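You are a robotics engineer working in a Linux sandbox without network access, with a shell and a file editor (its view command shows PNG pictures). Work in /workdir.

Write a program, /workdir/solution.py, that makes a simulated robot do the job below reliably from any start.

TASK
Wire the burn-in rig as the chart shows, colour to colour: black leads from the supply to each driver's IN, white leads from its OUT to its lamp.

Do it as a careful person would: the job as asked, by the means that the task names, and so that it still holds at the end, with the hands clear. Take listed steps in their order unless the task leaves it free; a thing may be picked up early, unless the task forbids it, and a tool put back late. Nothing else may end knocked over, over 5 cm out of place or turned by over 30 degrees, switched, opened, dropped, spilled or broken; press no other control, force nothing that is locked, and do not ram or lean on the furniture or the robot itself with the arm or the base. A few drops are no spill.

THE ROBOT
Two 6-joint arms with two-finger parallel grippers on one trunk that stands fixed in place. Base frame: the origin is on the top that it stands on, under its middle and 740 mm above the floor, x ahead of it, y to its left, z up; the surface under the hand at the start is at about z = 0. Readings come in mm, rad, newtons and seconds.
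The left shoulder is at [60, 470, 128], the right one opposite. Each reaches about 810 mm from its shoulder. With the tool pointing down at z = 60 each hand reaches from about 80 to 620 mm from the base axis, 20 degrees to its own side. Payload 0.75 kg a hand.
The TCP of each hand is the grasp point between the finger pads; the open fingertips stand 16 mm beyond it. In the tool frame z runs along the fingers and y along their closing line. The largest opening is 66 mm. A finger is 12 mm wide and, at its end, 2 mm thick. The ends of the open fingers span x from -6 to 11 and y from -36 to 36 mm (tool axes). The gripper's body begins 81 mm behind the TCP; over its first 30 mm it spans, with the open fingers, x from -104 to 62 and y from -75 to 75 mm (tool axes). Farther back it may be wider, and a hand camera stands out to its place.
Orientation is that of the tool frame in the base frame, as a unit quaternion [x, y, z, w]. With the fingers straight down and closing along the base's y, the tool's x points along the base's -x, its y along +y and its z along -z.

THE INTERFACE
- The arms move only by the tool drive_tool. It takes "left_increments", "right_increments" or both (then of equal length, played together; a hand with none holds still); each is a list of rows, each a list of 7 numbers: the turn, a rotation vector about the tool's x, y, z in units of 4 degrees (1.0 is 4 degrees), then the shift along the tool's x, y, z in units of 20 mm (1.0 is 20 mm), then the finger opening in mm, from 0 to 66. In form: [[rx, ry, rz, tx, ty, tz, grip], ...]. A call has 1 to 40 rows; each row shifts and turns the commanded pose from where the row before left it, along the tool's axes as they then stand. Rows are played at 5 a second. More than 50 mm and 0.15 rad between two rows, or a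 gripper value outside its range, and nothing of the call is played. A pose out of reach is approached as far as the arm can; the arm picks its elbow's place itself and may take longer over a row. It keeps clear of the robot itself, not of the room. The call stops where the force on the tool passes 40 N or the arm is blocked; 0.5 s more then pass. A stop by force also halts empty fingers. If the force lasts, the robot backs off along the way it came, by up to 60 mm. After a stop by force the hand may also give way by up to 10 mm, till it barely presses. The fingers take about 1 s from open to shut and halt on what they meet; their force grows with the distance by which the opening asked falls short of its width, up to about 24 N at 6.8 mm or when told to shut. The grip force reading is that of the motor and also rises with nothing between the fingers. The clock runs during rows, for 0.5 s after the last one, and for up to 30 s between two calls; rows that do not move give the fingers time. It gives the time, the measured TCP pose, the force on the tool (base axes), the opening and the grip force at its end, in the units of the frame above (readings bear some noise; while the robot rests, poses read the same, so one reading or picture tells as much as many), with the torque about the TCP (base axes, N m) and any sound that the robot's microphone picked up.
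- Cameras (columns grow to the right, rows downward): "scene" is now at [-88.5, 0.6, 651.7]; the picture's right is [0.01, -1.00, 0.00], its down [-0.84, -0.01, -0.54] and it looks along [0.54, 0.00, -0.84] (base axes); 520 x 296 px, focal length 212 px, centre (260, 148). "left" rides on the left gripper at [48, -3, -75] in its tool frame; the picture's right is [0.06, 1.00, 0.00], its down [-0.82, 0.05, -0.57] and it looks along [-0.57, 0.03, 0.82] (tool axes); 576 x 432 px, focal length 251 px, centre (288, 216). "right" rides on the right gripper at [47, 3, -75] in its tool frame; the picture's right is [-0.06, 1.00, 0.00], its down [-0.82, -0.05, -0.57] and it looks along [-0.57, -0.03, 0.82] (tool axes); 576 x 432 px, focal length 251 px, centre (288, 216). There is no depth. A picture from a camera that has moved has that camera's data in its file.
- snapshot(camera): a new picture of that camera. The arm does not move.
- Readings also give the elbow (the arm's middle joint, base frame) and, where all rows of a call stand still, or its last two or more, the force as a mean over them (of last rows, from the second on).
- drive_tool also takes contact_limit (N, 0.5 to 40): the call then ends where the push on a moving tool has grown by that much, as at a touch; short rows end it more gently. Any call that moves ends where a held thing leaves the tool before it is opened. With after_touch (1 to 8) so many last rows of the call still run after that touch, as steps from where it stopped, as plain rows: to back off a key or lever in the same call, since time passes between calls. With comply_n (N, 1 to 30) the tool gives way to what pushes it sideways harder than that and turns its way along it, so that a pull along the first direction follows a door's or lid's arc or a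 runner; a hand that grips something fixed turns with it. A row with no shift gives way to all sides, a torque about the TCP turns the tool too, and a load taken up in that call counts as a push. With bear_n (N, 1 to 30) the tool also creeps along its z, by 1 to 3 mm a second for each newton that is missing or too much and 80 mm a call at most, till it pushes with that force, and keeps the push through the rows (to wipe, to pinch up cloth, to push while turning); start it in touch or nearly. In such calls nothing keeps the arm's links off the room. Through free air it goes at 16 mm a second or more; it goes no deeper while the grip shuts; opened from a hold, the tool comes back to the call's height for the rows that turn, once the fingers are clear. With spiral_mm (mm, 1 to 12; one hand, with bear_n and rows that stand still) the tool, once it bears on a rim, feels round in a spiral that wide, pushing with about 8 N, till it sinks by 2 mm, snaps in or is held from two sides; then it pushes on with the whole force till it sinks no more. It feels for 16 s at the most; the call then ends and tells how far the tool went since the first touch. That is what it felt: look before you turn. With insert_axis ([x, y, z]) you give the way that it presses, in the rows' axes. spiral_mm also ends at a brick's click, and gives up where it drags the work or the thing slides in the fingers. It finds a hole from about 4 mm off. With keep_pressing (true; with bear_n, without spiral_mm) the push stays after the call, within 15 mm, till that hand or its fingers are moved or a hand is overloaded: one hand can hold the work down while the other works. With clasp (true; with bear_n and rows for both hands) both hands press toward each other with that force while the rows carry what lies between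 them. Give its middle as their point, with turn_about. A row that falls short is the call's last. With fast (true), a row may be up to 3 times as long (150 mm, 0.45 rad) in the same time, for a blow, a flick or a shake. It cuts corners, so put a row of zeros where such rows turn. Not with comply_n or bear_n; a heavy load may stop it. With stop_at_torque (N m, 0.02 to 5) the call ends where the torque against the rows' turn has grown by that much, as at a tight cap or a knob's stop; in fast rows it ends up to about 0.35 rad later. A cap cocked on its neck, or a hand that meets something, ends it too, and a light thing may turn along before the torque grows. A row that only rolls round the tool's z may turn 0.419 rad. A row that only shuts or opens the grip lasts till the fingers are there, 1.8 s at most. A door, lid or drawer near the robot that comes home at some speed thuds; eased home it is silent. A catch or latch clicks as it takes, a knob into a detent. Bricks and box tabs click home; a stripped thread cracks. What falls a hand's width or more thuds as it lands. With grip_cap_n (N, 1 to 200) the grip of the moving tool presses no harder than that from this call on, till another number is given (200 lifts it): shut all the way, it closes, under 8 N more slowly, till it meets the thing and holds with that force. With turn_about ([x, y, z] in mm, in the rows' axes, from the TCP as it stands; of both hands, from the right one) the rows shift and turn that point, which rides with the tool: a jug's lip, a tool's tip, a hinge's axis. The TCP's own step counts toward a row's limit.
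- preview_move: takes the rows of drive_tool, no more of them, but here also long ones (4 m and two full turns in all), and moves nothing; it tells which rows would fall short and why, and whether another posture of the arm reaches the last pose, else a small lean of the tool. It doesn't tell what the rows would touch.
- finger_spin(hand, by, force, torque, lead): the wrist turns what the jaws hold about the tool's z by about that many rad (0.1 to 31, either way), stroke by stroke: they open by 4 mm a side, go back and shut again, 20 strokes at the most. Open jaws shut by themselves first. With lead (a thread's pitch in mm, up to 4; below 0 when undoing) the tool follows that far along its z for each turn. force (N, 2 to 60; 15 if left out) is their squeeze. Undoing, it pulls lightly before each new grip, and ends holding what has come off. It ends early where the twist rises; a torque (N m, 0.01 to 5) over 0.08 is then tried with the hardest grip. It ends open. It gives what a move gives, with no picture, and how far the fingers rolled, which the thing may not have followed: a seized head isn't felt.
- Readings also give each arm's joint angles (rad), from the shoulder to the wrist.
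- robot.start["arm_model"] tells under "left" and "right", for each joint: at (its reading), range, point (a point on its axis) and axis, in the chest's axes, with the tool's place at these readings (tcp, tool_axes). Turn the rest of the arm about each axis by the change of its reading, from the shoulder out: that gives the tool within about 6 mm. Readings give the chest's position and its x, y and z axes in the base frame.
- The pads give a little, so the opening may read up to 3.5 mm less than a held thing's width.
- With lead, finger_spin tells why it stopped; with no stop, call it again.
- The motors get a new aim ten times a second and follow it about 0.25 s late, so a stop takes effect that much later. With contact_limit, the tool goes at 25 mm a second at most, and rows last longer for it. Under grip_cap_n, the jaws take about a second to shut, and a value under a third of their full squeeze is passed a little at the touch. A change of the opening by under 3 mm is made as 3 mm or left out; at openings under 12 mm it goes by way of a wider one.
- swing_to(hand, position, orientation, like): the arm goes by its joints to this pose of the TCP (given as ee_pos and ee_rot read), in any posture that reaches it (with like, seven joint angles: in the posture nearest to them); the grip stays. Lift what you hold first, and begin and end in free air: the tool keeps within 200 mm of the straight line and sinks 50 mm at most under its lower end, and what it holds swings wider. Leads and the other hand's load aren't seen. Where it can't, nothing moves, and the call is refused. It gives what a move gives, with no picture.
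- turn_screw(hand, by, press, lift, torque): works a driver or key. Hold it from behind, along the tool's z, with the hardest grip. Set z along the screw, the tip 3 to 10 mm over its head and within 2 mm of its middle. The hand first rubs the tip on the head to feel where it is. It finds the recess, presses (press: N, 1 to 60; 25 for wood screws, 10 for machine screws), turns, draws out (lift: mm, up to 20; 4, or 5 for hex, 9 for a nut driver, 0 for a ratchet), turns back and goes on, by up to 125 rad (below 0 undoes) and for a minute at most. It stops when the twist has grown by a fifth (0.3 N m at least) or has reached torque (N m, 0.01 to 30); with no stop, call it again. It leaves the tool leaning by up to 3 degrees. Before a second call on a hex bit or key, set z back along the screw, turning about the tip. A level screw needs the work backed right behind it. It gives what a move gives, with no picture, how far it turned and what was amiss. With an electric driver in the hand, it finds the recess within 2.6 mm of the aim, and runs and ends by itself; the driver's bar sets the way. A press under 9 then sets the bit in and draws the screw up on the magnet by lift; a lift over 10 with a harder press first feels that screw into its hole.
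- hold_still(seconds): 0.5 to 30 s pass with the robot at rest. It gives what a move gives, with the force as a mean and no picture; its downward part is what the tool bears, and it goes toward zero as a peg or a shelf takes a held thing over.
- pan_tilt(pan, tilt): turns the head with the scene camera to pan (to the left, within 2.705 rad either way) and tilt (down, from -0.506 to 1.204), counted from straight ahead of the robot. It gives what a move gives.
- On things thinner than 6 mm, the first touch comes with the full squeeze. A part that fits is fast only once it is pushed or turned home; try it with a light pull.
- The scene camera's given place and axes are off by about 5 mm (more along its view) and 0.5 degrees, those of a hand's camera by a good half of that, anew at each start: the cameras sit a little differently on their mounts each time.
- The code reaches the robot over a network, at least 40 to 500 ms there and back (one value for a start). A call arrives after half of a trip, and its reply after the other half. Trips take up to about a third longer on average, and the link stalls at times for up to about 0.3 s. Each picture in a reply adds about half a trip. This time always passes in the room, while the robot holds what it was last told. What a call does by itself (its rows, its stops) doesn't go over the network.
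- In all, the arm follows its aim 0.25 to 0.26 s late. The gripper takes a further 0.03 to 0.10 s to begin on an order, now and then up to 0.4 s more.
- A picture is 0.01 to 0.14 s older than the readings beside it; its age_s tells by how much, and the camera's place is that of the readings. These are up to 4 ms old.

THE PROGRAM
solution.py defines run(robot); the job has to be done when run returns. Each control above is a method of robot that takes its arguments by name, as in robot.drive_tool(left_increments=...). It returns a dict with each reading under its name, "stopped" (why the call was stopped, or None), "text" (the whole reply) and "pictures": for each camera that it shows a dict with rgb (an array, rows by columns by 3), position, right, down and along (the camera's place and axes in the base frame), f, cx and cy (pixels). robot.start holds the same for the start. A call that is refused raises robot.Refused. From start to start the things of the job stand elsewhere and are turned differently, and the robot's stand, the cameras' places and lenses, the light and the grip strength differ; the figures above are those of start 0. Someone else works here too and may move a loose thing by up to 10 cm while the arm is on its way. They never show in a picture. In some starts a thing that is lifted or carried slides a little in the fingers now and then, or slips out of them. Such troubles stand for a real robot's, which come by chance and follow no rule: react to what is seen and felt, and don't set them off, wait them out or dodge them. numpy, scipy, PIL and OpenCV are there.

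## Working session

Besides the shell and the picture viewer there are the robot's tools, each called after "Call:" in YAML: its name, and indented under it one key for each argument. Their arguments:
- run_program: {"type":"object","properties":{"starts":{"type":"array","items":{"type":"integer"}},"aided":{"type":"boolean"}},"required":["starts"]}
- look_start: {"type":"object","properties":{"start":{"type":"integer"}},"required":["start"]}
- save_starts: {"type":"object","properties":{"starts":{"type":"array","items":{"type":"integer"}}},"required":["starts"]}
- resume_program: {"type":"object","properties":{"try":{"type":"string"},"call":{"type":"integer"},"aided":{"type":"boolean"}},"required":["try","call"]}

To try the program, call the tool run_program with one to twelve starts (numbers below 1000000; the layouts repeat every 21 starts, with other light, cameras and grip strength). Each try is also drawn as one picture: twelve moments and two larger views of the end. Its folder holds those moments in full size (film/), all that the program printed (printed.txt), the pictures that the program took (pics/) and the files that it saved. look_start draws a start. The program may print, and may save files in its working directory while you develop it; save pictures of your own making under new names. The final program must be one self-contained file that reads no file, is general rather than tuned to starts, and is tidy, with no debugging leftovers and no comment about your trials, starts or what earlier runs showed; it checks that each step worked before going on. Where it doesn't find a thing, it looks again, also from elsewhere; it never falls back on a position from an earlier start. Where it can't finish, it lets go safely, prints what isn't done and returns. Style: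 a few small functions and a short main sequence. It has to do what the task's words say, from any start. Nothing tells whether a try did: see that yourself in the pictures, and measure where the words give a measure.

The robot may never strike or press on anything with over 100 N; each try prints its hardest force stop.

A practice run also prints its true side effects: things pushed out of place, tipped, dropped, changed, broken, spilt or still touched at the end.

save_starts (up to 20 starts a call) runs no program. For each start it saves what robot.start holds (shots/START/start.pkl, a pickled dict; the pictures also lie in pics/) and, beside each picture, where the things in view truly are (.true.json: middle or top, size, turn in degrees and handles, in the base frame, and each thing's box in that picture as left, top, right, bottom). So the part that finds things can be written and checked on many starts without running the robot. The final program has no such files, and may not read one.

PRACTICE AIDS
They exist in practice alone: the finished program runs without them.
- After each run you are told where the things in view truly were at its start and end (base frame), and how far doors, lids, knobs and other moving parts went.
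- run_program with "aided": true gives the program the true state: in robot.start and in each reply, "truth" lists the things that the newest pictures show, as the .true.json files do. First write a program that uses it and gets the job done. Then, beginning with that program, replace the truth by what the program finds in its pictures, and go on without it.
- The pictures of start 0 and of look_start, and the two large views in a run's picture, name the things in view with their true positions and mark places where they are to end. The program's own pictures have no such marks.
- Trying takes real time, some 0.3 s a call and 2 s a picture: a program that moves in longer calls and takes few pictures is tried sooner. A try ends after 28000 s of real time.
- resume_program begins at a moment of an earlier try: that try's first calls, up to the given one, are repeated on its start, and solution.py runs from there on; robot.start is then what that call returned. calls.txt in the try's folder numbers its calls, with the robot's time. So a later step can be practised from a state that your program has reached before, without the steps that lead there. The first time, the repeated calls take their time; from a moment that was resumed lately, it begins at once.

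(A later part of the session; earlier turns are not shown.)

```bash
cd /workdir && wc -l parts/*.py && ls dev runs | head -120
```

```text
  136 parts/a_base.py
  186 parts/b_arm.py
  167 parts/c_rig.py
  205 parts/d_bench.py
   54 parts/e_fit.py
  195 parts/f_plan.py
  218 parts/g_act.py
 1161 total
dev:
__pycache__
a.png
abs.py
b.png
ba0.py
ba1.pkl
ba1.py
benches.py
build.py
close.py
core.py
d.sh
ed.py
exp.py
firsts.py
h.py
inh.py
kin.py
lg.py
m0.png
m1.png
m2.png
m3.png
m4.png
mk.py
mont.py
obs0.pkl
offline.py
rect.py
s.py
sets.py
show.sh
stats.py
t.py
t10.py
t11.py
t2.py
t20.py
t21.py
t3.py
t4.py
t5.py
t6.py
t7.py
t8.py
t9.py
two.sh
up.py
wrap.py
x_fly.py
x_map.py
x_roll.py
x_rows.py
x_short.py

runs:
002_start1
003_start0
004_start0
005_start0
005_start1
005_start2
006_start0
006_start3
007_start0
008_start0
009_start0
010_start0
011_start0
012_start1
012_start3
013_start0
013_start12
013_start16
013_start18
013_start2
013_start3
013_start4
013_start6
013_start8
013_start9
014_start0
015_start12
015_start16
015_start3
015_start4
015_start9
016_start0
017_start3
018_start0
018_start12
018_start3
019_start0
019_start1
019_start2
019_start3
019_start4
019_start5
020_start3
020_start5
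021_start3
021_start5
022_start3
023_start1
023_start10
023_start2
023_start3
023_start4
023_start5
024_start4
025_start10
025_start16
025_start19
025_start3
025_start4
025_start6
025_start7
025_start8
026_start1
```

```bash
cd /workdir && cat parts/a_base.py parts/b_arm.py parts/c_rig.py
```

```text
"""Wires the burn-in rig: finds the sockets and the leads with the cameras, then seats one plug after another.

Lengths are in mm. Places are given in the rig's frame: x runs into the sockets, y along them, z up from the bench.
A stance is the place of a hand with its yaw, pitch and roll in degrees; at zero the fingers point straight down.
"""
from collections import namedtuple
from contextlib import suppress
from itertools import combinations, product

import cv2
import numpy as np
from scipy.optimize import least_squares
from scipy.spatial.transform import Rotation

Kind = namedtuple("Kind", "name shade cable tip")
BLACK = Kind("black", -1, 270, 22.5)
WHITE = Kind("white", 1, 330, 22.0)
OUTLINE = (12.4, 6.7, 5.6)
RELIEF = 22.0
CARRY_HEIGHT = 70

SOCKET_Y = (403, 319, 249, 207, 159, 117, 63, 21, -21, -63, -117, -159, -207, -249, -319, -403)
SOCKETS = np.array([[0, y, 36.0] for y in SOCKET_Y])
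BACKS = SOCKETS[:, :2] - [35, 0]
TAKES = [BLACK if abs(y) in (21, 63, 117, 207) else WHITE for y in SOCKET_Y]
HUES = {"red": 0, "yellow": 48, "green": 140, "blue": 220}
DOWN = np.diag([-1.0, 1.0, -1.0])


class Trouble(Exception):
    """A step did not work out."""


# Geometry

def spin(vector):
    return cv2.Rodrigues(np.asarray(vector, float))[0]


def turn_of(matrix):
    return Rotation.from_matrix(matrix).as_rotvec()


def frame(position, rotation=np.eye(3)):
    out = np.eye(4)
    out[:3, :3], out[:3, 3] = rotation, position
    return out


def carry(pose, points):
    return np.asarray(points, float) @ pose[:3, :3].T + pose[:3, 3]


def axes_of(yaw, pitch=0.0, roll=0.0):
    return Rotation.from_euler("ZYX", [yaw, -pitch, roll], degrees=True).as_matrix()


def pose_of(stance):
    return frame(stance[:3], axes_of(*stance[3:]) @ DOWN)


def stance_of(pose, about=0.0):
    yaw, pitch, roll = Rotation.from_matrix(pose[:3, :3] @ DOWN).as_euler("ZYX", degrees=True)
    return np.r_[pose[:3, 3], wrap(yaw, about), -pitch, roll]


def lifted(stance, height=CARRY_HEIGHT):
    return np.r_[stance[:2], height, stance[3:]]


def excess(value):
    return np.clip(value, 0, None)


def norm(vectors):
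    return np.linalg.norm(vectors, axis=-1)


def unit(vectors):
    return vectors / norm(vectors)[..., None]


def towards(degrees):
    return np.stack([np.cos(np.radians(degrees)), np.sin(np.radians(degrees))], -1)


def bearing(vectors):
    return np.degrees(np.arctan2(vectors[..., 1], vectors[..., 0]))


def wrap(degrees, about=0.0):
    return (degrees - about + 180) % 360 - 180 + about


def grid(*ranges):
    return np.stack(np.meshgrid(*ranges, indexing="ij"), -1).reshape(-1, len(ranges)).astype(float)


def lay(places, points):
    """Points of a thing's own plane, for each of its places (x, y, heading)."""
    places, points = np.asarray(places, float)[..., None, :], np.asarray(points, float)
    return places[..., :2] + points[:, :1] * towards(places[..., 2]) + points[:, 1:2] * towards(places[..., 2] + 90)


def sample(image, pixels):
    pixels = np.asarray(pixels, np.float32)
    count = pixels.size // 2
    padded = np.resize(pixels, (count // 1024 + 1, 1024, 2))
    values = cv2.remap(image, padded, None, cv2.INTER_LINEAR)
    return values.reshape(-1, *image.shape[2:])[:count].reshape(pixels.shape[:-1] + image.shape[2:])


class View:
    def __init__(self, picture):
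        self.rgb, self.f = picture["rgb"], picture["f"]
        self.centre = np.array([picture["cx"], picture["cy"]]) - 0.5
        self.pose = frame(picture["position"], np.column_stack([picture["right"], picture["down"], picture["along"]]))
        self.joints = self.gap = self.tool = None

    def pixels(self, points):
        local = (np.asarray(points, float) - self.pose[:3, 3]) @ self.pose[:3, :3]
        return local[..., :2] / np.maximum(local[..., 2:], 1e-3) * self.f + self.centre

    def rays(self, pixels):
        flat = (np.asarray(pixels, float) - self.centre) / self.f
        return unit(np.concatenate([flat, np.ones_like(flat[..., :1])], -1)) @ self.pose[:3, :3].T

    def weights(self):
        """How much each pixel tells of the bench: most straight below, nothing where the fingers are."""
        rows, columns = self.rgb.shape[:2]
        rays = self.rays(np.dstack(np.meshgrid(np.arange(1.5, columns, 4), np.arange(1.5, rows, 4))))
        lens, local = carry(np.linalg.inv(self.tool), self.pose[:3, 3]), rays @ self.tool[:3, :3]
        at_tips = lens + local * (16 - lens[2]) / local[..., 2:]
        free = (at_tips[..., 0] > 14) | (np.abs(at_tips[..., 1]) < self.gap / 2 - 4)
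        steep = excess(-rays[..., 2] - 0.55) ** 4 * (free & (local[..., 2] > 0))
        return cv2.resize(steep.astype(np.float32), (columns, rows), interpolation=cv2.INTER_NEAREST)


# The arms

class Arm:
    """An arm with its camera. Its readings are corrected by the fitted offsets of the joints, and its commands
    run ahead of the joints by the lag that weight, friction and push cause."""
    USED = [0, 1, 3, 4, 5, 6]
    SAG = np.radians([0, -1.1, -0.15, 0, -0.1, 0])
    FRICTION = np.radians([0.21, 1.05, 0.4, 0.26, 0.3, 0.3])
    STIFFNESS = np.array([130e3, 80e3, 300e3, 50e3, 120e3, 8e3])

    def __init__(self, robot, side):
        self.robot, self.side, self.sign = robot, side, 1 if side == "left" else -1
        model, chest = robot.start["arm_model"][side], np.array(robot.start["chest position"])
        axes, points, self.zero, self.limits = (np.array(model[key])[self.USED] for key in ("axis", "point", "at", "range"))
        self.axes, self.points = unit(axes), points + chest
        self.tool = frame(model["tcp"] + chest, Rotation.from_matrix(np.transpose(model["tool_axes"])).as_matrix())
        self.base, self.offsets, self.mount_error = np.eye(4), np.zeros(6), np.zeros(6)
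        self.grip, self.heard = 66, ""
        self.take(robot.start)
        self.mount = np.linalg.inv(self.pose) @ View(robot.start["pictures"][side]).pose
        self.anchor()

    def take(self, reply):
        self.reply, self.gap = reply, reply[self.side + "_finger_gap"]
        read = frame(reply[self.side + "_ee_pos"], Rotation.from_quat(reply[self.side + "_ee_rot"]).as_matrix())
        self.joints = self.inverse(self.base @ read, np.array(reply[self.side + "_joint angles"])[self.USED])

    def forward(self, joints):
        """The tool's pose and its Jacobian."""
        pose, screws = self.base, []
        for axis, point, angle in zip(self.axes, self.points, joints - self.zero):
            screws.append((pose[:3, :3] @ axis, carry(pose, point)))
            turn = spin(axis * angle)
            pose = pose @ frame(point - turn @ point, turn)
        pose = pose @ self.tool
        axes, points = np.array(screws).transpose(1, 0, 2)
        return pose, np.hstack([np.cross(axes, pose[:3, 3] - points), axes]).T

    def inverse(self, pose, joints):
        for _ in range(30):
            now, jacobian = self.forward(joints)
            error = np.r_[pose[:3, 3] - now[:3, 3], turn_of(pose[:3, :3] @ now[:3, :3].T)]
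            step = np.linalg.lstsq(jacobian, error, rcond=None)[0]
            joints = joints + step * min(1.0, 0.4 / (np.abs(step).max() + 1e-12))
            if np.abs(step).max() < 1e-4:
                return joints
        raise Trouble("a pose is out of reach")

    @property
    def pose(self):
        return self.forward(self.joints + self.offsets)[0]

    @property
    def stance(self):
        return stance_of(self.pose, self.sign * np.degrees(self.joints[5] - self.joints[0]))

    @property
    def foot(self):
        return carry(self.base, self.points[0])[:2]

    def swivel(self, places):
        """The first joint's angle in degrees for a hand at these places."""
        return -self.sign * bearing(places[..., :2] - self.foot)

    def station(self, ahead, aside, height, yaw=0, pitch=0):
        """A stance given from the robot's base, toward this arm's side."""
        return np.r_[carry(self.base, [ahead, self.sign * aside, height]), self.sign * yaw, pitch, 0]

    def above(self, spot):
        """A stance from which to look at a spot (x, y, yaw) closely."""
        out = spot[:2] - self.foot
        return np.r_[self.foot + unit(out) * np.clip(norm(out), 190, 555), 100, spot[2], 0, 0]

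    def path(self, start, goal, step):
        """Stances on the straight way, bent round the arm's own foot."""
        change = goal - start
        stances = np.linspace(start, goal, int(max(norm(change[:3]) / step, norm(change[3:]) * 5 / max(step, 35))) + 2)
        out = stances[:, :2] - self.foot
        nearest = min(200, *norm(out[[0, -1]]))
        stances[:, :2] = self.foot + unit(out) * np.maximum(norm(out), nearest)[:, None]
        return stances[1:]

    def reaches(self, stance):
        swivel = self.swivel(stance)
        seed = np.radians([swivel, 20, 90, 0, 75, swivel + self.sign * stance[3]])
        try:
            joints = self.inverse(pose_of(stance), seed)
        except Trouble:
            return False
        spare = np.minimum(joints - self.limits[:, 0], self.limits[:, 1] - joints)
        return joints[2] > 0.5 and spare.min() > 0.12 and norm(stance[:2] - self.foot) > 150

    def locate(self, view):
        view.tool = self.forward(view.joints + self.offsets)[0]
        view.pose = view.tool @ self.mount @ frame(self.mount_error[:3], spin(self.mount_error[3:]))
        return view

    def look(self):
        view = View(self.robot.snapshot(camera=self.side)["pictures"][self.side])
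        view.joints = self.inverse(self.base @ view.pose @ np.linalg.inv(self.mount), self.joints)
        view.gap = self.gap
        return self.locate(view)

    def order(self, control, **arguments):
        try:
            self.take(getattr(self.robot, control)(**arguments))
        except self.robot.Refused as refusal:
            raise Trouble(f"the {self.side} arm refused: {refusal}") from refusal
        self.heard += str(self.reply.get("heard"))

    def anchor(self):
        """Makes the commanded pose a known one again."""
        aim, place = self.forward(self.joints)[0], self.reply[self.side + "_ee_pos"]
        self.order("swing_to", hand=self.side, position=place, orientation=self.reply[self.side + "_ee_rot"])
        self.aim, self.bias = aim, self.SAG.copy()

    def aims(self, stances, push=(0, 0, 0)):
        """The poses to command so that the hand passes through these stances, pushing with that force."""
        joints, lead, aims = self.joints + self.offsets, np.zeros(6), []
        for stance in stances:
            before, joints = joints, self.inverse(pose_of(stance), joints)
            lead = np.clip(lead + (joints - before) / np.radians(0.1), -1, 1)
            give = push @ self.forward(joints)[1][:3] / self.STIFFNESS
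            aims.append(self.forward(joints - self.offsets + self.bias + lead * self.FRICTION + give)[0])
        return aims

    def rows(self, aims, scale=1):
        rows = []
        for before, aim in zip([self.aim, *aims], aims):
            step = np.linalg.inv(before) @ aim
            turn = turn_of(step[:3, :3])
            count = int(max(norm(step[:3, 3]) / 45, norm(turn) / 0.14) / scale) + 1
            rows += [[*np.degrees(turn) / count / 4, *spin(-turn * k / count) @ step[:3, 3] / count / 20, self.grip]
                     for k in range(count)]
        return np.reshape(rows, (-1, 7)).tolist()

    def drive(self, aims, rest=1):
        rows = self.rows(aims) + [[0, 0, 0, 0, 0, 0, self.grip]] * rest
        self.aim = [self.aim, *aims][-1]
        for first in range(0, len(rows), 40):
            self.order("drive_tool", **{self.side + "_increments": rows[first:first + 40]})
            if self.reply["stopped"] or "short" in self.reply["text"]:
                self.aim, self.bias = self.forward(self.joints)[0], np.zeros(6)
                raise Trouble(f"the {self.side} arm did not get there: {self.reply['stopped'] or 'it fell short'}")

    def way(self, goals, step):
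        return np.vstack([self.path(*leg, step) for leg in zip([self.stance, *goals], goals)])

    def gets_through(self, *goals):
        """Whether the robot itself finds this way within reach and clear of its own body."""
        try:
            rows = self.rows(self.aims(self.way(goals, 160)), scale=6)
            return "short" not in self.robot.preview_move(**{self.side + "_increments": rows})["text"]
        except (Trouble, self.robot.Refused):
            return False

    def move(self, *goals, step=35, push=(0, 0, 0), rest=1):
        self.drive(self.aims(self.way(goals, step), push), rest)
        if norm(self.stance - goals[-1]) > 30:
            raise Trouble(f"the {self.side} arm is held up")

    def settle(self, goal, tolerance=1.0, step=10):
        self.move(goal, step=step)
        for _ in range(8):
            if norm((self.stance - goal)[:3]) < tolerance:
                break
            self.move(goal)
            behind = self.inverse(pose_of(goal), self.joints) - self.offsets - self.joints
            self.bias += 0.5 * np.clip(behind, -0.02, 0.02)

    def ease(self):
        self.move(self.stance)

    def fingers(self, opening, rest=5):
        self.grip = opening
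        self.drive([], rest)

    @property
    def home(self):
        return self.station(250, 420, 300)

    def park(self):
        self.grip = 66
        self.move(self.home)


# The rig

def colour_masks(rgb):
    hue, vivid, value = cv2.split(cv2.cvtColor(cv2.GaussianBlur(rgb, (0, 0), 0.7) / np.float32(255), cv2.COLOR_RGB2HSV))
    return {name: np.uint8((vivid > 0.42) & (value > 0.14) & (abs(wrap(hue - own)) < 20)) for name, own in HUES.items()}


def find_holes(rgb):
    """The panel's colour and the pixel of each dark, convex spot inside a coloured area."""
    found, value = [], rgb.max(2).astype(float)
    for colour, mask in colour_masks(rgb).items():
        outlines, tree = cv2.findContours(mask, cv2.RETR_CCOMP, cv2.CHAIN_APPROX_NONE)
        for outline, links in zip(outlines, tree[0] if outlines else []):
            area = cv2.contourArea(outline)
            if links[3] < 0 or not 12 < area < 1200 or area < 0.9 * cv2.contourArea(cv2.convexHull(outline)):
                continue
            spot = cv2.drawContours(np.zeros_like(mask), [outline], -1, 1, -1)
            around = np.median(value[cv2.dilate(spot, np.ones((5, 5))) > spot])
            if value[spot > 0].min() < 0.6 * around:
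                moments = cv2.moments(np.clip(0.8 * around - value, 0, None) * spot)
                found.append((colour, np.array([moments["m10"], moments["m01"]]) / moments["m00"]))
    return found


def find_rig(robot):
    """The rig's place (x, y, yaw) before the robot and the colour of each socket, from the head's camera."""
    panels = np.array([[0, y + dy, z] for y in SOCKET_Y for dy in (-11, 11) for z in (20, 46)])
    bare = np.array([[-9, y, 0] for y in SOCKET_Y] + [[0, s * y, 30] for y in (288, 361, 435) for s in (-1, 1)])
    spots = grid(range(330, 540, 4), range(-200, 200, 4), [0])
    for pan, tilt in ((0, 1.0), (0, 0.8), (0.2, 0.9), (-0.2, 0.9)):
        robot.pan_tilt(pan=pan, tilt=tilt)
        view = View(robot.snapshot(camera="scene")["pictures"]["scene"])
        masks, best = np.float32(np.dstack(list(colour_masks(view.rgb).values()))), (0, None, [])
        for yaw in np.arange(-12, 13, 1.5):
            seen = sample(masks, view.pixels(spots[:, None] + np.vstack([panels, bare]) @ axes_of(yaw).T))
            shares = seen[:, :len(panels)].reshape(len(spots), 16, 4, 4).mean(2)
            scores = shares.max(2).sum(1) - 0.7 * seen[:, len(panels):].sum((1, 2))
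            if scores.max() > best[0]:
                best = scores.max(), [*spots[scores.argmax(), :2], yaw], shares[scores.argmax()].argmax(1)
        if best[0] > 10 and len(set(zip(best[2], TAKES, map(role, SOCKET_Y)))) == 16:
            return best[1], [list(HUES)[number] for number in best[2]]
    raise Trouble("the rig is not to be seen")


def role(y):
    return "supply" if abs(y) < 90 else "driver" if abs(y) < 280 else "lamp"


class Rig:
    """The rig, the arms placed in its frame, the sockets that hold a plug, and where their other plugs were left."""

    def __init__(self, robot, arms):
        self.arms, self.filled, self.left_at = arms, set(), {}
        place, self.colours = find_rig(robot)
        self.set_place(place)
        views = [(arm, view, find_holes(view.rgb)) for arm in arms for view in self.views_of_holes(arm)]
        for slack, within in ((0.2, 0.04), (0.04, 0.015), (0, 0.012)):
            misfits = self.calibrate([(arm, view, *self.match(arm.locate(view), holes, slack, within))
                                      for arm, view, holes in views], "soft_l1" if slack else "cauchy")
        if len(misfits) < 80 or np.median(np.abs(misfits)) > 0.6:
            raise Trouble("the sockets are not seen well enough")

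    def set_place(self, place):
        self.place, base = place, np.linalg.inv(frame([*place[:2], 0], axes_of(place[2])))
        for arm in self.arms:
            arm.aim, arm.base = base @ np.linalg.inv(arm.base) @ arm.aim, base
        self.mast = base[:2, 3]
        self.robot_parts = [(self.mast, 48)] + [(arm.foot, 104) for arm in self.arms]

    @staticmethod
    def views_of_holes(arm):
        for back, aside, height, yaw, pitch in ((150, 360, 130, 0, 10), (100, 300, 90, 35, 0), (100, 300, 90, -40, 0),
                                                (70, 230, 100, 0, -15), (220, 200, 70, 10, 30), (90, 130, 80, 40, 0),
                                                (90, 130, 80, -40, 0), (60, 60, 80, 0, 0), (200, 60, 130, 0, 10)):
            stance = np.array([-back, arm.sign * aside, height, yaw, pitch, 0])
            if arm.reaches(stance):
                arm.move(stance, rest=3)
                yield arm.look()
        arm.park()

    def match(self, view, holes, slack, within):
        """Sockets and their pixels, under the small turn of the camera that explains the most holes."""
        if not holes:
            return [], []
        pixels = np.array([pixel for _, pixel in holes])
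        seen, wanted = view.rays(pixels), unit(SOCKETS - view.pose[:3, 3])
        alike = np.array([[colour == own for own in self.colours] for colour, _ in holes])
        turns = [np.cross(seen[i], wanted[j]) for i, j in np.argwhere(alike & (seen @ wanted.T > np.cos(slack)))]
        options = []
        for turn in [np.zeros(3)] + turns:
            apart = np.where(alike, norm((seen @ spin(turn).T)[:, None] - wanted), 9)
            sockets = np.flatnonzero(apart.min(0) < within)
            options.append((len(sockets) - 3 * norm(turn), sockets, pixels[apart.argmin(0)[sockets]]))
        return max(options, key=lambda option: option[0])[1:]

    def calibrate(self, sightings, loss):
        """Fits the rig's place, the joints' offsets and the cameras' mounts; gives what is left over, in pixels."""
        spread = np.tile([0.03] * 6 + [3] * 3 + [0.006] * 3, 2)

        def misfits(values):
            self.set_place(values[:3])
            for arm, own in zip(self.arms, values[3:].reshape(2, 2, 6)):
                arm.offsets, arm.mount_error = own
            off = [(arm.locate(view).pixels(SOCKETS[sockets]) - pixels).ravel()
                   for arm, view, sockets, pixels in sightings if len(sockets) > 1]
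            return np.concatenate([0.5 * values[3:] / spread] + off)

        guess = np.concatenate([self.place] + [np.r_[arm.offsets, arm.mount_error] for arm in self.arms])
        return misfits(least_squares(misfits, guess, loss=loss, x_scale=np.r_[10, 10, 1, spread], max_nfev=25).x)[24:]

    def partner(self, socket):
        """The socket that the same lead has to go to."""
        return next(other for other in range(16) if other != socket
                    and (self.colours[other], TAKES[other]) == (self.colours[socket], TAKES[socket]))

    def arm_at(self, y):
        return self.arms[int(y < self.mast[1])]

    def empty(self, kind):
        return [socket for socket in range(16) if TAKES[socket] is kind and socket not in self.filled]

    def begun(self, kind):
        """The sockets of half wired leads, each with the place where the other plug should be."""
        return {socket: self.left_at.get(socket, BACKS[socket]) for socket in map(self.partner, self.empty(kind))
                if socket in self.filled}

    def near_loops(self, points, sockets, margin=10):
        """1 for points within the margin of the loops that these sockets' leads make, falling to 0 over 20 mm."""
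        distance = np.full(points.shape[:-1], np.inf)
        for socket in sockets:
            one, other = SOCKET_Y[socket], SOCKET_Y[self.partner(socket)]
            radius = max(abs(one - other) / 2, 40)
            straight = 35 + TAKES[socket].cable / 2 - 1.6 * radius
            off = np.hypot(excess(-points[..., 0] - straight), points[..., 1] - (one + other) / 2)
            distance = np.minimum(distance, off - radius)
        return np.clip(1 - (distance - margin) / 20, 0, 1)

    @property
    def due(self):
        """The kind of lead whose turn it is."""
        return BLACK if self.empty(BLACK) else WHITE

    @property
    def wired(self):
        return [socket for socket in self.filled if self.partner(socket) in self.filled]

    def name(self, socket):
        return f"the {self.colours[socket]} {role(SOCKET_Y[socket])}'s socket for the {TAKES[socket].name} lead"

    def blocks(self, stance, opening):
        """Whether a hand there would touch the rig, a seated plug or the robot itself."""
        up, across, out, side = grid(range(0, 97, 6), (0, 0.5, 1), (0, 1), (-1, 1)).T
        fingers = np.column_stack([-1 - 0.44 * up + across * (10 + 0.79 * up),
                                   side * (opening / 2 + out * np.minimum(1 + 0.56 * up, 31)), 16 - up])
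        body = np.vstack([grid((-104, -60, 68), (-20, 20), [-90]), grid((-30, 0, 30), (-75, 75), [-81])])
        points = carry(pose_of(stance), np.vstack([fingers, body]))
        x, y, z = points.T
        at_plug = (np.abs(y[:, None] - SOCKETS[list(self.filled), 1]) < 10).any(1)
        at_robot = np.any([norm(points[:, :2] - place) < radius for place, radius in self.robot_parts], 0)
        return any((x > -2) & (z < 58) | at_plug & (x > -45) & (z < 45) | at_robot)

    def allows(self, arm, route, opening):
        stances = [*route] + [stance for leg in zip(route, route[1:]) for stance in arm.path(*leg, 100)[:-1]]
        return all(not self.blocks(stance, opening) and arm.reaches(stance) for stance in stances) \
            and arm.gets_through(lifted(route[0], 100), *route)
```

```bash
cd /workdir && cat parts/d_bench.py parts/e_fit.py
```

```text
# The leads

End = namedtuple("End", "kind plug course far socket")


def line_of(end):
    return np.vstack([end.plug[:2], end.course[:, :2], end.far])


def same_lead(end, other):
    return norm([end.plug[:2], end.far] - other.plug[:2]).min() < 1


class Bench:
    """The bench before the rig from above, a pixel to the mm: how much lighter than the bare top each spot is."""
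    CORNER, SIZE = np.array([-680, -470]), (1360, 469)

    def __init__(self, views, rig):
        self.open = np.zeros(self.SIZE[::-1], np.float32)
        self.open[:, abs(np.arange(self.SIZE[0]) - self.pixels(rig.mast)[0]) < 560] = 1
        for place, radius in rig.robot_parts:
            cv2.circle(self.open, self.pixels(place).astype(int).tolist(), radius + 14, 0, -1)
        total = np.zeros((*self.open.shape, 4), np.float32)
        for view in views:
            self.add(view, total)
        self.seen = np.float32(total[..., 3] > 1e-6)
        ratios = cv2.GaussianBlur(total[..., :3] / np.maximum(total[..., 3:], 1e-6), (0, 0), 0.7)
        lighter, warmer = ratios.mean(2), cv2.GaussianBlur(ratios @ np.float32([1, -0.5, -0.5]), (0, 0), 1)
        self.shows = {BLACK: np.clip((warmer - lighter - 0.22) / 0.22, 0, 1),
                      WHITE: np.clip((lighter + warmer / 2 - 0.18) / 0.2, 0, 1)}
        self.tinted = np.float32(warmer > 0.03)
        self.taken = cv2.morphologyEx(self.tinted * (np.maximum(*self.shows.values()) > 0.4), cv2.MORPH_OPEN, np.ones((3, 3)))

    def add(self, view, total):
        corners = grid((-20, 20), (-20, 20), [4]) + [*(view.pose[:2, 3] + 48 * view.pose[:2, 2]), 0]
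        mapping = cv2.getPerspectiveTransform(np.float32(view.pixels(corners)), np.float32(self.pixels(corners)))
        trust = cv2.erode(cv2.warpPerspective(view.weights(), mapping, self.SIZE), np.ones((3, 3))) * self.open
        left, top, width, height = cv2.boundingRect(np.uint8(trust > 0))
        if width * height == 0:
            return
        window = np.s_[top:top + height, left:left + width]
        rgb, trust = np.float32(cv2.warpPerspective(view.rgb, mapping, self.SIZE)[window]), trust[window][..., None]
        small, known = rgb[::2, ::5], np.float32(trust[::2, ::5] > 0).repeat(3, 2)
        guessed = cv2.blur(small * known, (15, 25)) / np.maximum(cv2.blur(known, (15, 25)), 1e-6)
        bare = cv2.resize(cv2.medianBlur(np.where(known, small, guessed).astype(np.uint8), 21), (width, height))
        total[window] += np.dstack([np.log((rgb + 4) / (np.float32(bare) + 4)) * trust, trust])

    @classmethod
    def pixels(cls, points):
        return np.asarray(points, float)[..., 1::-1] - cls.CORNER

    def at(self, image, points):
        return sample(image, self.pixels(points))

    def crowding(self, spots, grip, margin):
        """How much lies where the fingers come down and close, at each spot (x, y, yaw)."""
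        aside = np.linspace(grip.width / 2 + margin, grip.opening / 2 + 4, 4)
        return self.at(self.taken, lay(spots, grid(range(-12, 9, 2), np.r_[aside, -aside]))).mean(-1)

    def centred(self, kind, spot):
        """A spot (x, y, heading) moved sideways onto the middle of a cable, and how well that shows there."""
        spots = np.column_stack([lay(spot, grid([0], np.arange(-5, 5.1, 0.25))), [spot[2]] * 41])
        shows = self.at(self.shows[kind], lay(spots, grid(range(-8, 9, 2), (-1, 1)))).mean(1)
        return np.average(spots, 0, excess(shows - 0.7 * shows.max()) + 1e-6), shows.max()

    def room(self, end):
        """An image of the distance to the nearest thing other than this lead."""
        free = np.uint8((self.taken == 0) & (self.seen > 0))
        bodies = [lay(end.plug, [[-18, 0], [14, 0]]), lay(end.course[-1], [[4, 0], [36, 0]])]
        cv2.polylines(free, [np.int32(self.pixels(end.course))], False, 1, 9)
        cv2.polylines(free, np.int32(self.pixels(bodies[:1 + (end.socket is None)])), False, 1, 24)
        return cv2.distanceTransform(free, cv2.DIST_L2, 3)

    def plug_likeness(self, kind, places):
        parts = ((1.0, grid(range(-11, 12, 3), (-5.5, -2, 2, 5.5))),
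                 (0.4, grid(range(-40, -14, 4), [0])),
                 (-0.5, grid(range(-12, 13, 4), (-11, 11))),
                 (-0.4, grid((-27, -24, -21), (-6.5, 6.5))),
                 (-0.3, grid((27, 30), (-5, -2, 2, 5))),
                 (0.2 * kind.shade, grid((17, 20), (-3.5, 3.5))))
        corners = self.at(self.shows[kind], lay(places, grid((-9, 9), (-5, 5)))).min(-1)
        return sum(worth * self.at(self.shows[kind], lay(places, points)).mean(-1) for worth, points in parts) \
            + 0.3 * corners - 0.7 - 0.2 * (kind is WHITE)

    def plugs(self, kind):
        """Places (x, y, heading of the tip) of whatever looks like a plug, with a score of 1 at the best."""
        thick = cv2.GaussianBlur(self.shows[kind], (0, 0), 5)
        peaks = np.argwhere((thick > 0.6) & (thick >= cv2.dilate(thick, np.ones((13, 13)))))
        found = []
        for peak in peaks + self.CORNER[::-1]:
            places = [*peak, 0] + grid(range(-8, 9, 2), range(-8, 9, 2), range(0, 360, 10))
            scores = self.plug_likeness(kind, places)
            ahead = np.abs(wrap(places[:, 2] - places[scores.argmax(), 2])) < 90
            for half in (ahead, ~ahead):
                near = places[half][scores[half].argmax()] + grid(*[np.arange(-2, 2.1, 0.5)] * 2, range(-8, 9, 2))
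                fine = self.plug_likeness(kind, near)
                found.append((fine.max(), near[fine >= fine.max() - 0.02].mean(0)))
        kept = []
        for score, place in sorted(found, key=lambda item: -item[0]):
            known = any(norm((place - other)[:2]) < 11 and abs(wrap(place[2] - other[2])) < 60 for _, other in kept)
            if score > 0.42 and not known and lay(place, [[-RELIEF, 0], [RELIEF, 0]])[:, 0].max() < 2:
                kept.append((score, place))
        return kept

    def trace(self, kind, plug):
        """The likeliest courses of the cable from a plug's back, in steps of 10 mm, and each one's cost so far."""
        shows = np.minimum(1.3 * cv2.GaussianBlur(self.shows[kind], (0, 0), 1.2), 1)
        paths = np.array([[[*lay(plug, [[-RELIEF, 0]])[0], plug[2] + 180, 0]]])
        for _ in range(kind.cable // 10):
            bends = np.tile([-20, -13, -8, -4, 0, 4, 8, 13, 20], len(paths))
            paths = paths.repeat(9, 0)
            last = paths[:, -1]
            step = 10 * towards(last[:, 2] + bends)
            miss = 1 - (self.at(shows, last[:, :2] + step) + self.at(shows, last[:, :2] + step / 2)) / 2
            after = last + np.column_stack([step, bends, miss + (bends / 20) ** 2])
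            order = after[:, 3].argsort()
            cells = np.round(after[order, :3] / [2.5, 2.5, 6]) @ [1, 1e3, 1e6]
            order = order[np.sort(np.unique(cells, return_index=True)[1])[:400]]
            paths = np.concatenate([paths[order], after[order, None]], 1)
        return paths

    def leads(self, kind, begun):
        """The loose ends of a kind; begun tells, for each socket of a half wired lead, where its other plug should be."""
        plugs, joins = self.plugs(kind), []
        for score, plug in plugs:
            paths = self.trace(kind, plug)
            tips, course = paths[:, -1], paths[0, :, :3]
            if score > 0.7:
                joins.append((30 - score, End(kind, plug, course, lay(course[-1], [[RELIEF, 0]])[0], None)))
            for other_score, other in plugs:
                off = tips[:, :2] - lay(other, [[-RELIEF, 0]])
                costs = tips[:, 3] + (off @ towards(other[2]) / 9) ** 2 + (off @ towards(other[2] + 90) / 4) ** 2 \
                    + (wrap(tips[:, 2] - other[2]) / 15) ** 2 + 4 * (2 - score - other_score)
                if costs.min() < 14:
                    joins.append((costs.min(), End(kind, plug, paths[costs.argmin(), :, :3], other[:2], None)))
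            for socket, expected in begun.items():
                chord = BACKS[socket] - paths[:, -11, :2]
                costs = paths[:, -11, 3] + ((norm(chord) - 88) / 14) ** 2 \
                    + (wrap(bearing(chord) - 0.6 * wrap(paths[:, -11, 2])) / 18) ** 2
                cost = 6 + min(costs.min(), 11) + 15 * (1 - score) + min(norm(plug[:2] - expected) / 30, 6)
                if cost < 28 and norm(plug[:2] - BACKS[socket]) < kind.cable + RELIEF + 10:
                    joins.append((cost, End(kind, plug, paths[costs.argmin(), :-10, :3], BACKS[socket], socket)))
        return pick_joins(joins)


def pick_joins(joins):
    """The cheapest joins that share no plug and no socket. A whole lead may be there from both of its ends."""
    def shared(one, other):
        plugs = [[end.plug[:2], end.far][:1 + (end.socket is None)] for end in (one, other)]
        pairs = [(i, j) for (i, a), (j, b) in product(*map(enumerate, plugs)) if norm(a - b) < 11]
        return one.socket == other.socket is not None or pairs and pairs != [(0, 1), (1, 0)]

    ends = []
    for _, end in sorted(joins, key=lambda join: join[0]):
        if not any(shared(end, other) for other in ends):
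            ends.append(end)
    return ends


def views_across(rig, spot):
    """Up to two views of a spot (x, y, heading) on the bench, from places side by side."""
    arm, views = rig.arm_at(spot[1]), []
    outward = bearing(spot[:2] - arm.foot)
    yaw = outward + wrap(2 * (spot[2] - outward)) / 2
    for x, y in lay([*spot[:2], yaw], grid([45], (55, -55, 0))):
        stance = arm.above(np.r_[min(x, 10), y, yaw])
        if len(views) < 2 and rig.allows(arm, [stance], 66):
            arm.move(stance, rest=3)
            views.append(arm.look())
    arm.park()
    return views


def height_near(place, end, other, views, benches):
    """The height of a cable on either side of the place where it meets another, from its parallax."""
    spots = end.course[norm(end.course[:, None, :2] - line_of(other)).min(1) > 9]
    base, heights = (views[0].pose[:2, 3] - views[1].pose[:2, 3]) / views[0].pose[2, 3], []
    for spot in spots[norm(spots[:, :2] - place).argsort()[:4]]:
        (first, sure), (second, also_sure) = (bench.centred(end.kind, spot) for bench in benches)
        across = towards(spot[2] + 90)
        if min(sure, also_sure) > 0.4 and abs(base @ across) > 0.15:
            heights.append((second - first)[:2] @ across / (base @ across))
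    return np.median(heights or [np.nan])


def find_piles(rig, bench, ends):
    """Pairs of loose leads that cross, the upper one first. Of two that differ in colour, the lower shows a gap."""
    leads = [end for count, end in enumerate(ends)
             if end.socket is None and not any(same_lead(end, other) for other in ends[:count])]
    for pair in combinations(leads, 2):
        lines = [np.linspace(line[:-1], line[1:], 5, axis=1).reshape(-1, 2) for line in map(line_of, pair)]
        apart = norm(lines[0][:, None] - lines[1])
        place = lines[0][apart.min(1).argmin()]
        if apart.min() > 4:
            continue
        if pair[0].kind is not pair[1].kind:
            levels = [3 * bench.at(bench.shows[end.kind], line[norm(line - place) < 12]).min() for end, line in zip(pair, lines)]
        else:
            views = views_across(rig, np.r_[place, pair[0].course[norm(pair[0].course[:, :2] - place).argmin(), 2]])
            benches = [Bench([view], rig) for view in views]
            levels = [height_near(place, *two, views, benches) if len(views) == 2 else 0 for two in (pair, pair[::-1])]
        if abs(levels[0] - levels[1]) > 0.6:
            yield pair if levels[0] > levels[1] else pair[::-1]


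# A plug from close by

def on_its_side(gap):
    return gap < OUTLINE[1] + OUTLINE[2] - 0.4


def plug_edges(kind, outline, lens, in_hand):
    """Short stretches of a plug's edges as seen from a lens above it: their points, and the way to the darker side."""
    length, width, height = outline
    along, dark = np.array([-0.8, 0, 0.8]), kind.shade
    front, back = (-height if way * lens[0] > length else height for way in (1, -1))
    edges = []
    for side in (-1, 1):
        flank = (height - 1) * (-1 if side * lens[1] > width else 1)
        edges += [(grid(x + 2 * along, [side * width], [flank]), (0, side * dark, 0)) for x in (-7, 0, 8.5)]
        edges += [(grid([-length], side * (4.6 + 0.5 * along), [back]), (-dark, 0, 0))]
        if in_hand:
            edges += [(grid([1 - length], side * (y + along), [height + 0.4]), (1, 0, 0)) for y in (1, 2.5, 4)]
        if kind is BLACK:
            edges += [(grid([length], side * (4.4 + 0.8 * along), [front]), (-1, 0, 0))] * 2
            edges += [(grid([kind.tip - 0.7], side * (0.5 + 0.5 * along), [1.5]), (1, 0, 0))]
        else:
            edges += [(grid([length - 0.4], side * (5.6 + 0.3 * along), [front]), (1, 0, 0)),
                      (grid([kind.tip - 0.2], side * (2 + 1.5 * along), [front / 2]), (1, 0, 0)),
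                      (grid(19.5 + 1.2 * along, [side * 4.7], [flank * 0.6]), (0, side, 0))]
    return (np.array(part, float) for part in zip(*edges))


def fit_plug(view, pictures, kind, pose, in_hand):
    """Shifts a plug's pose till its edges lie on those in the pictures. It may yaw on the bench and pitch in a hand."""
    spans, axis = ((6, 2, 8, 27), np.array([0, 1, 0])) if in_hand else ((7, 6, 0, 12), np.array([0, 0, 1]))
    outline = np.take(OUTLINE, (0, 2, 1)) if on_its_side(view.gap) else OUTLINE
    points, darker = plug_edges(kind, outline, carry(np.linalg.inv(pose), view.pose[:3, 3]), in_hand)
    images = [cv2.GaussianBlur(np.float32(rgb), (0, 0), 0.7) / np.median(rgb) for rgb in pictures]

    def scores(shifts, turn, blur):
        pairs = np.stack([points + way * blur * darker[:, None] for way in (-1, 1)])
        pixels = view.pixels(carry(pose, pairs.reshape(-1, 3) @ spin(np.radians(turn) * axis).T + shifts[:, None]))
        sides = np.array([sample(image, pixels).reshape(-1, *pairs.shape).mean(3) for image in images])
        rises, (x, _, z) = sides[:, :, 0] - sides[:, :, 1], shifts.T
        unusual = (x / 3, (z - 0.15 * abs(turn)) / (1 + abs(turn) / 10), turn / 4)
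        return np.log1p((excess(rises.mean(3)) + rises.std(3)) / 0.06).mean((0, 2)) \
            - 0.02 * sum(np.log1p(value ** 2) for value in unusual) - 0.04 * excess(z - 2 - abs(turn) / 4)

    best = np.zeros(4)
    for fine in (0.6, 0.15):
        steps = fine * np.array([1, 1, 2, 5])
        *ranges, turns = (at + np.arange(-count, count + 1) * step for at, count, step in zip(best, spans // steps, steps))
        shifts = grid(*ranges)
        row, column = divmod(np.argmax([scores(shifts, turn, 0.25 + fine) for turn in turns]), len(shifts))
        best, spans = np.r_[shifts[column], turns[row]], np.minimum(spans, 1.6 * steps)
    return pose @ frame(best[:3], spin(np.radians(best[3]) * axis))
```

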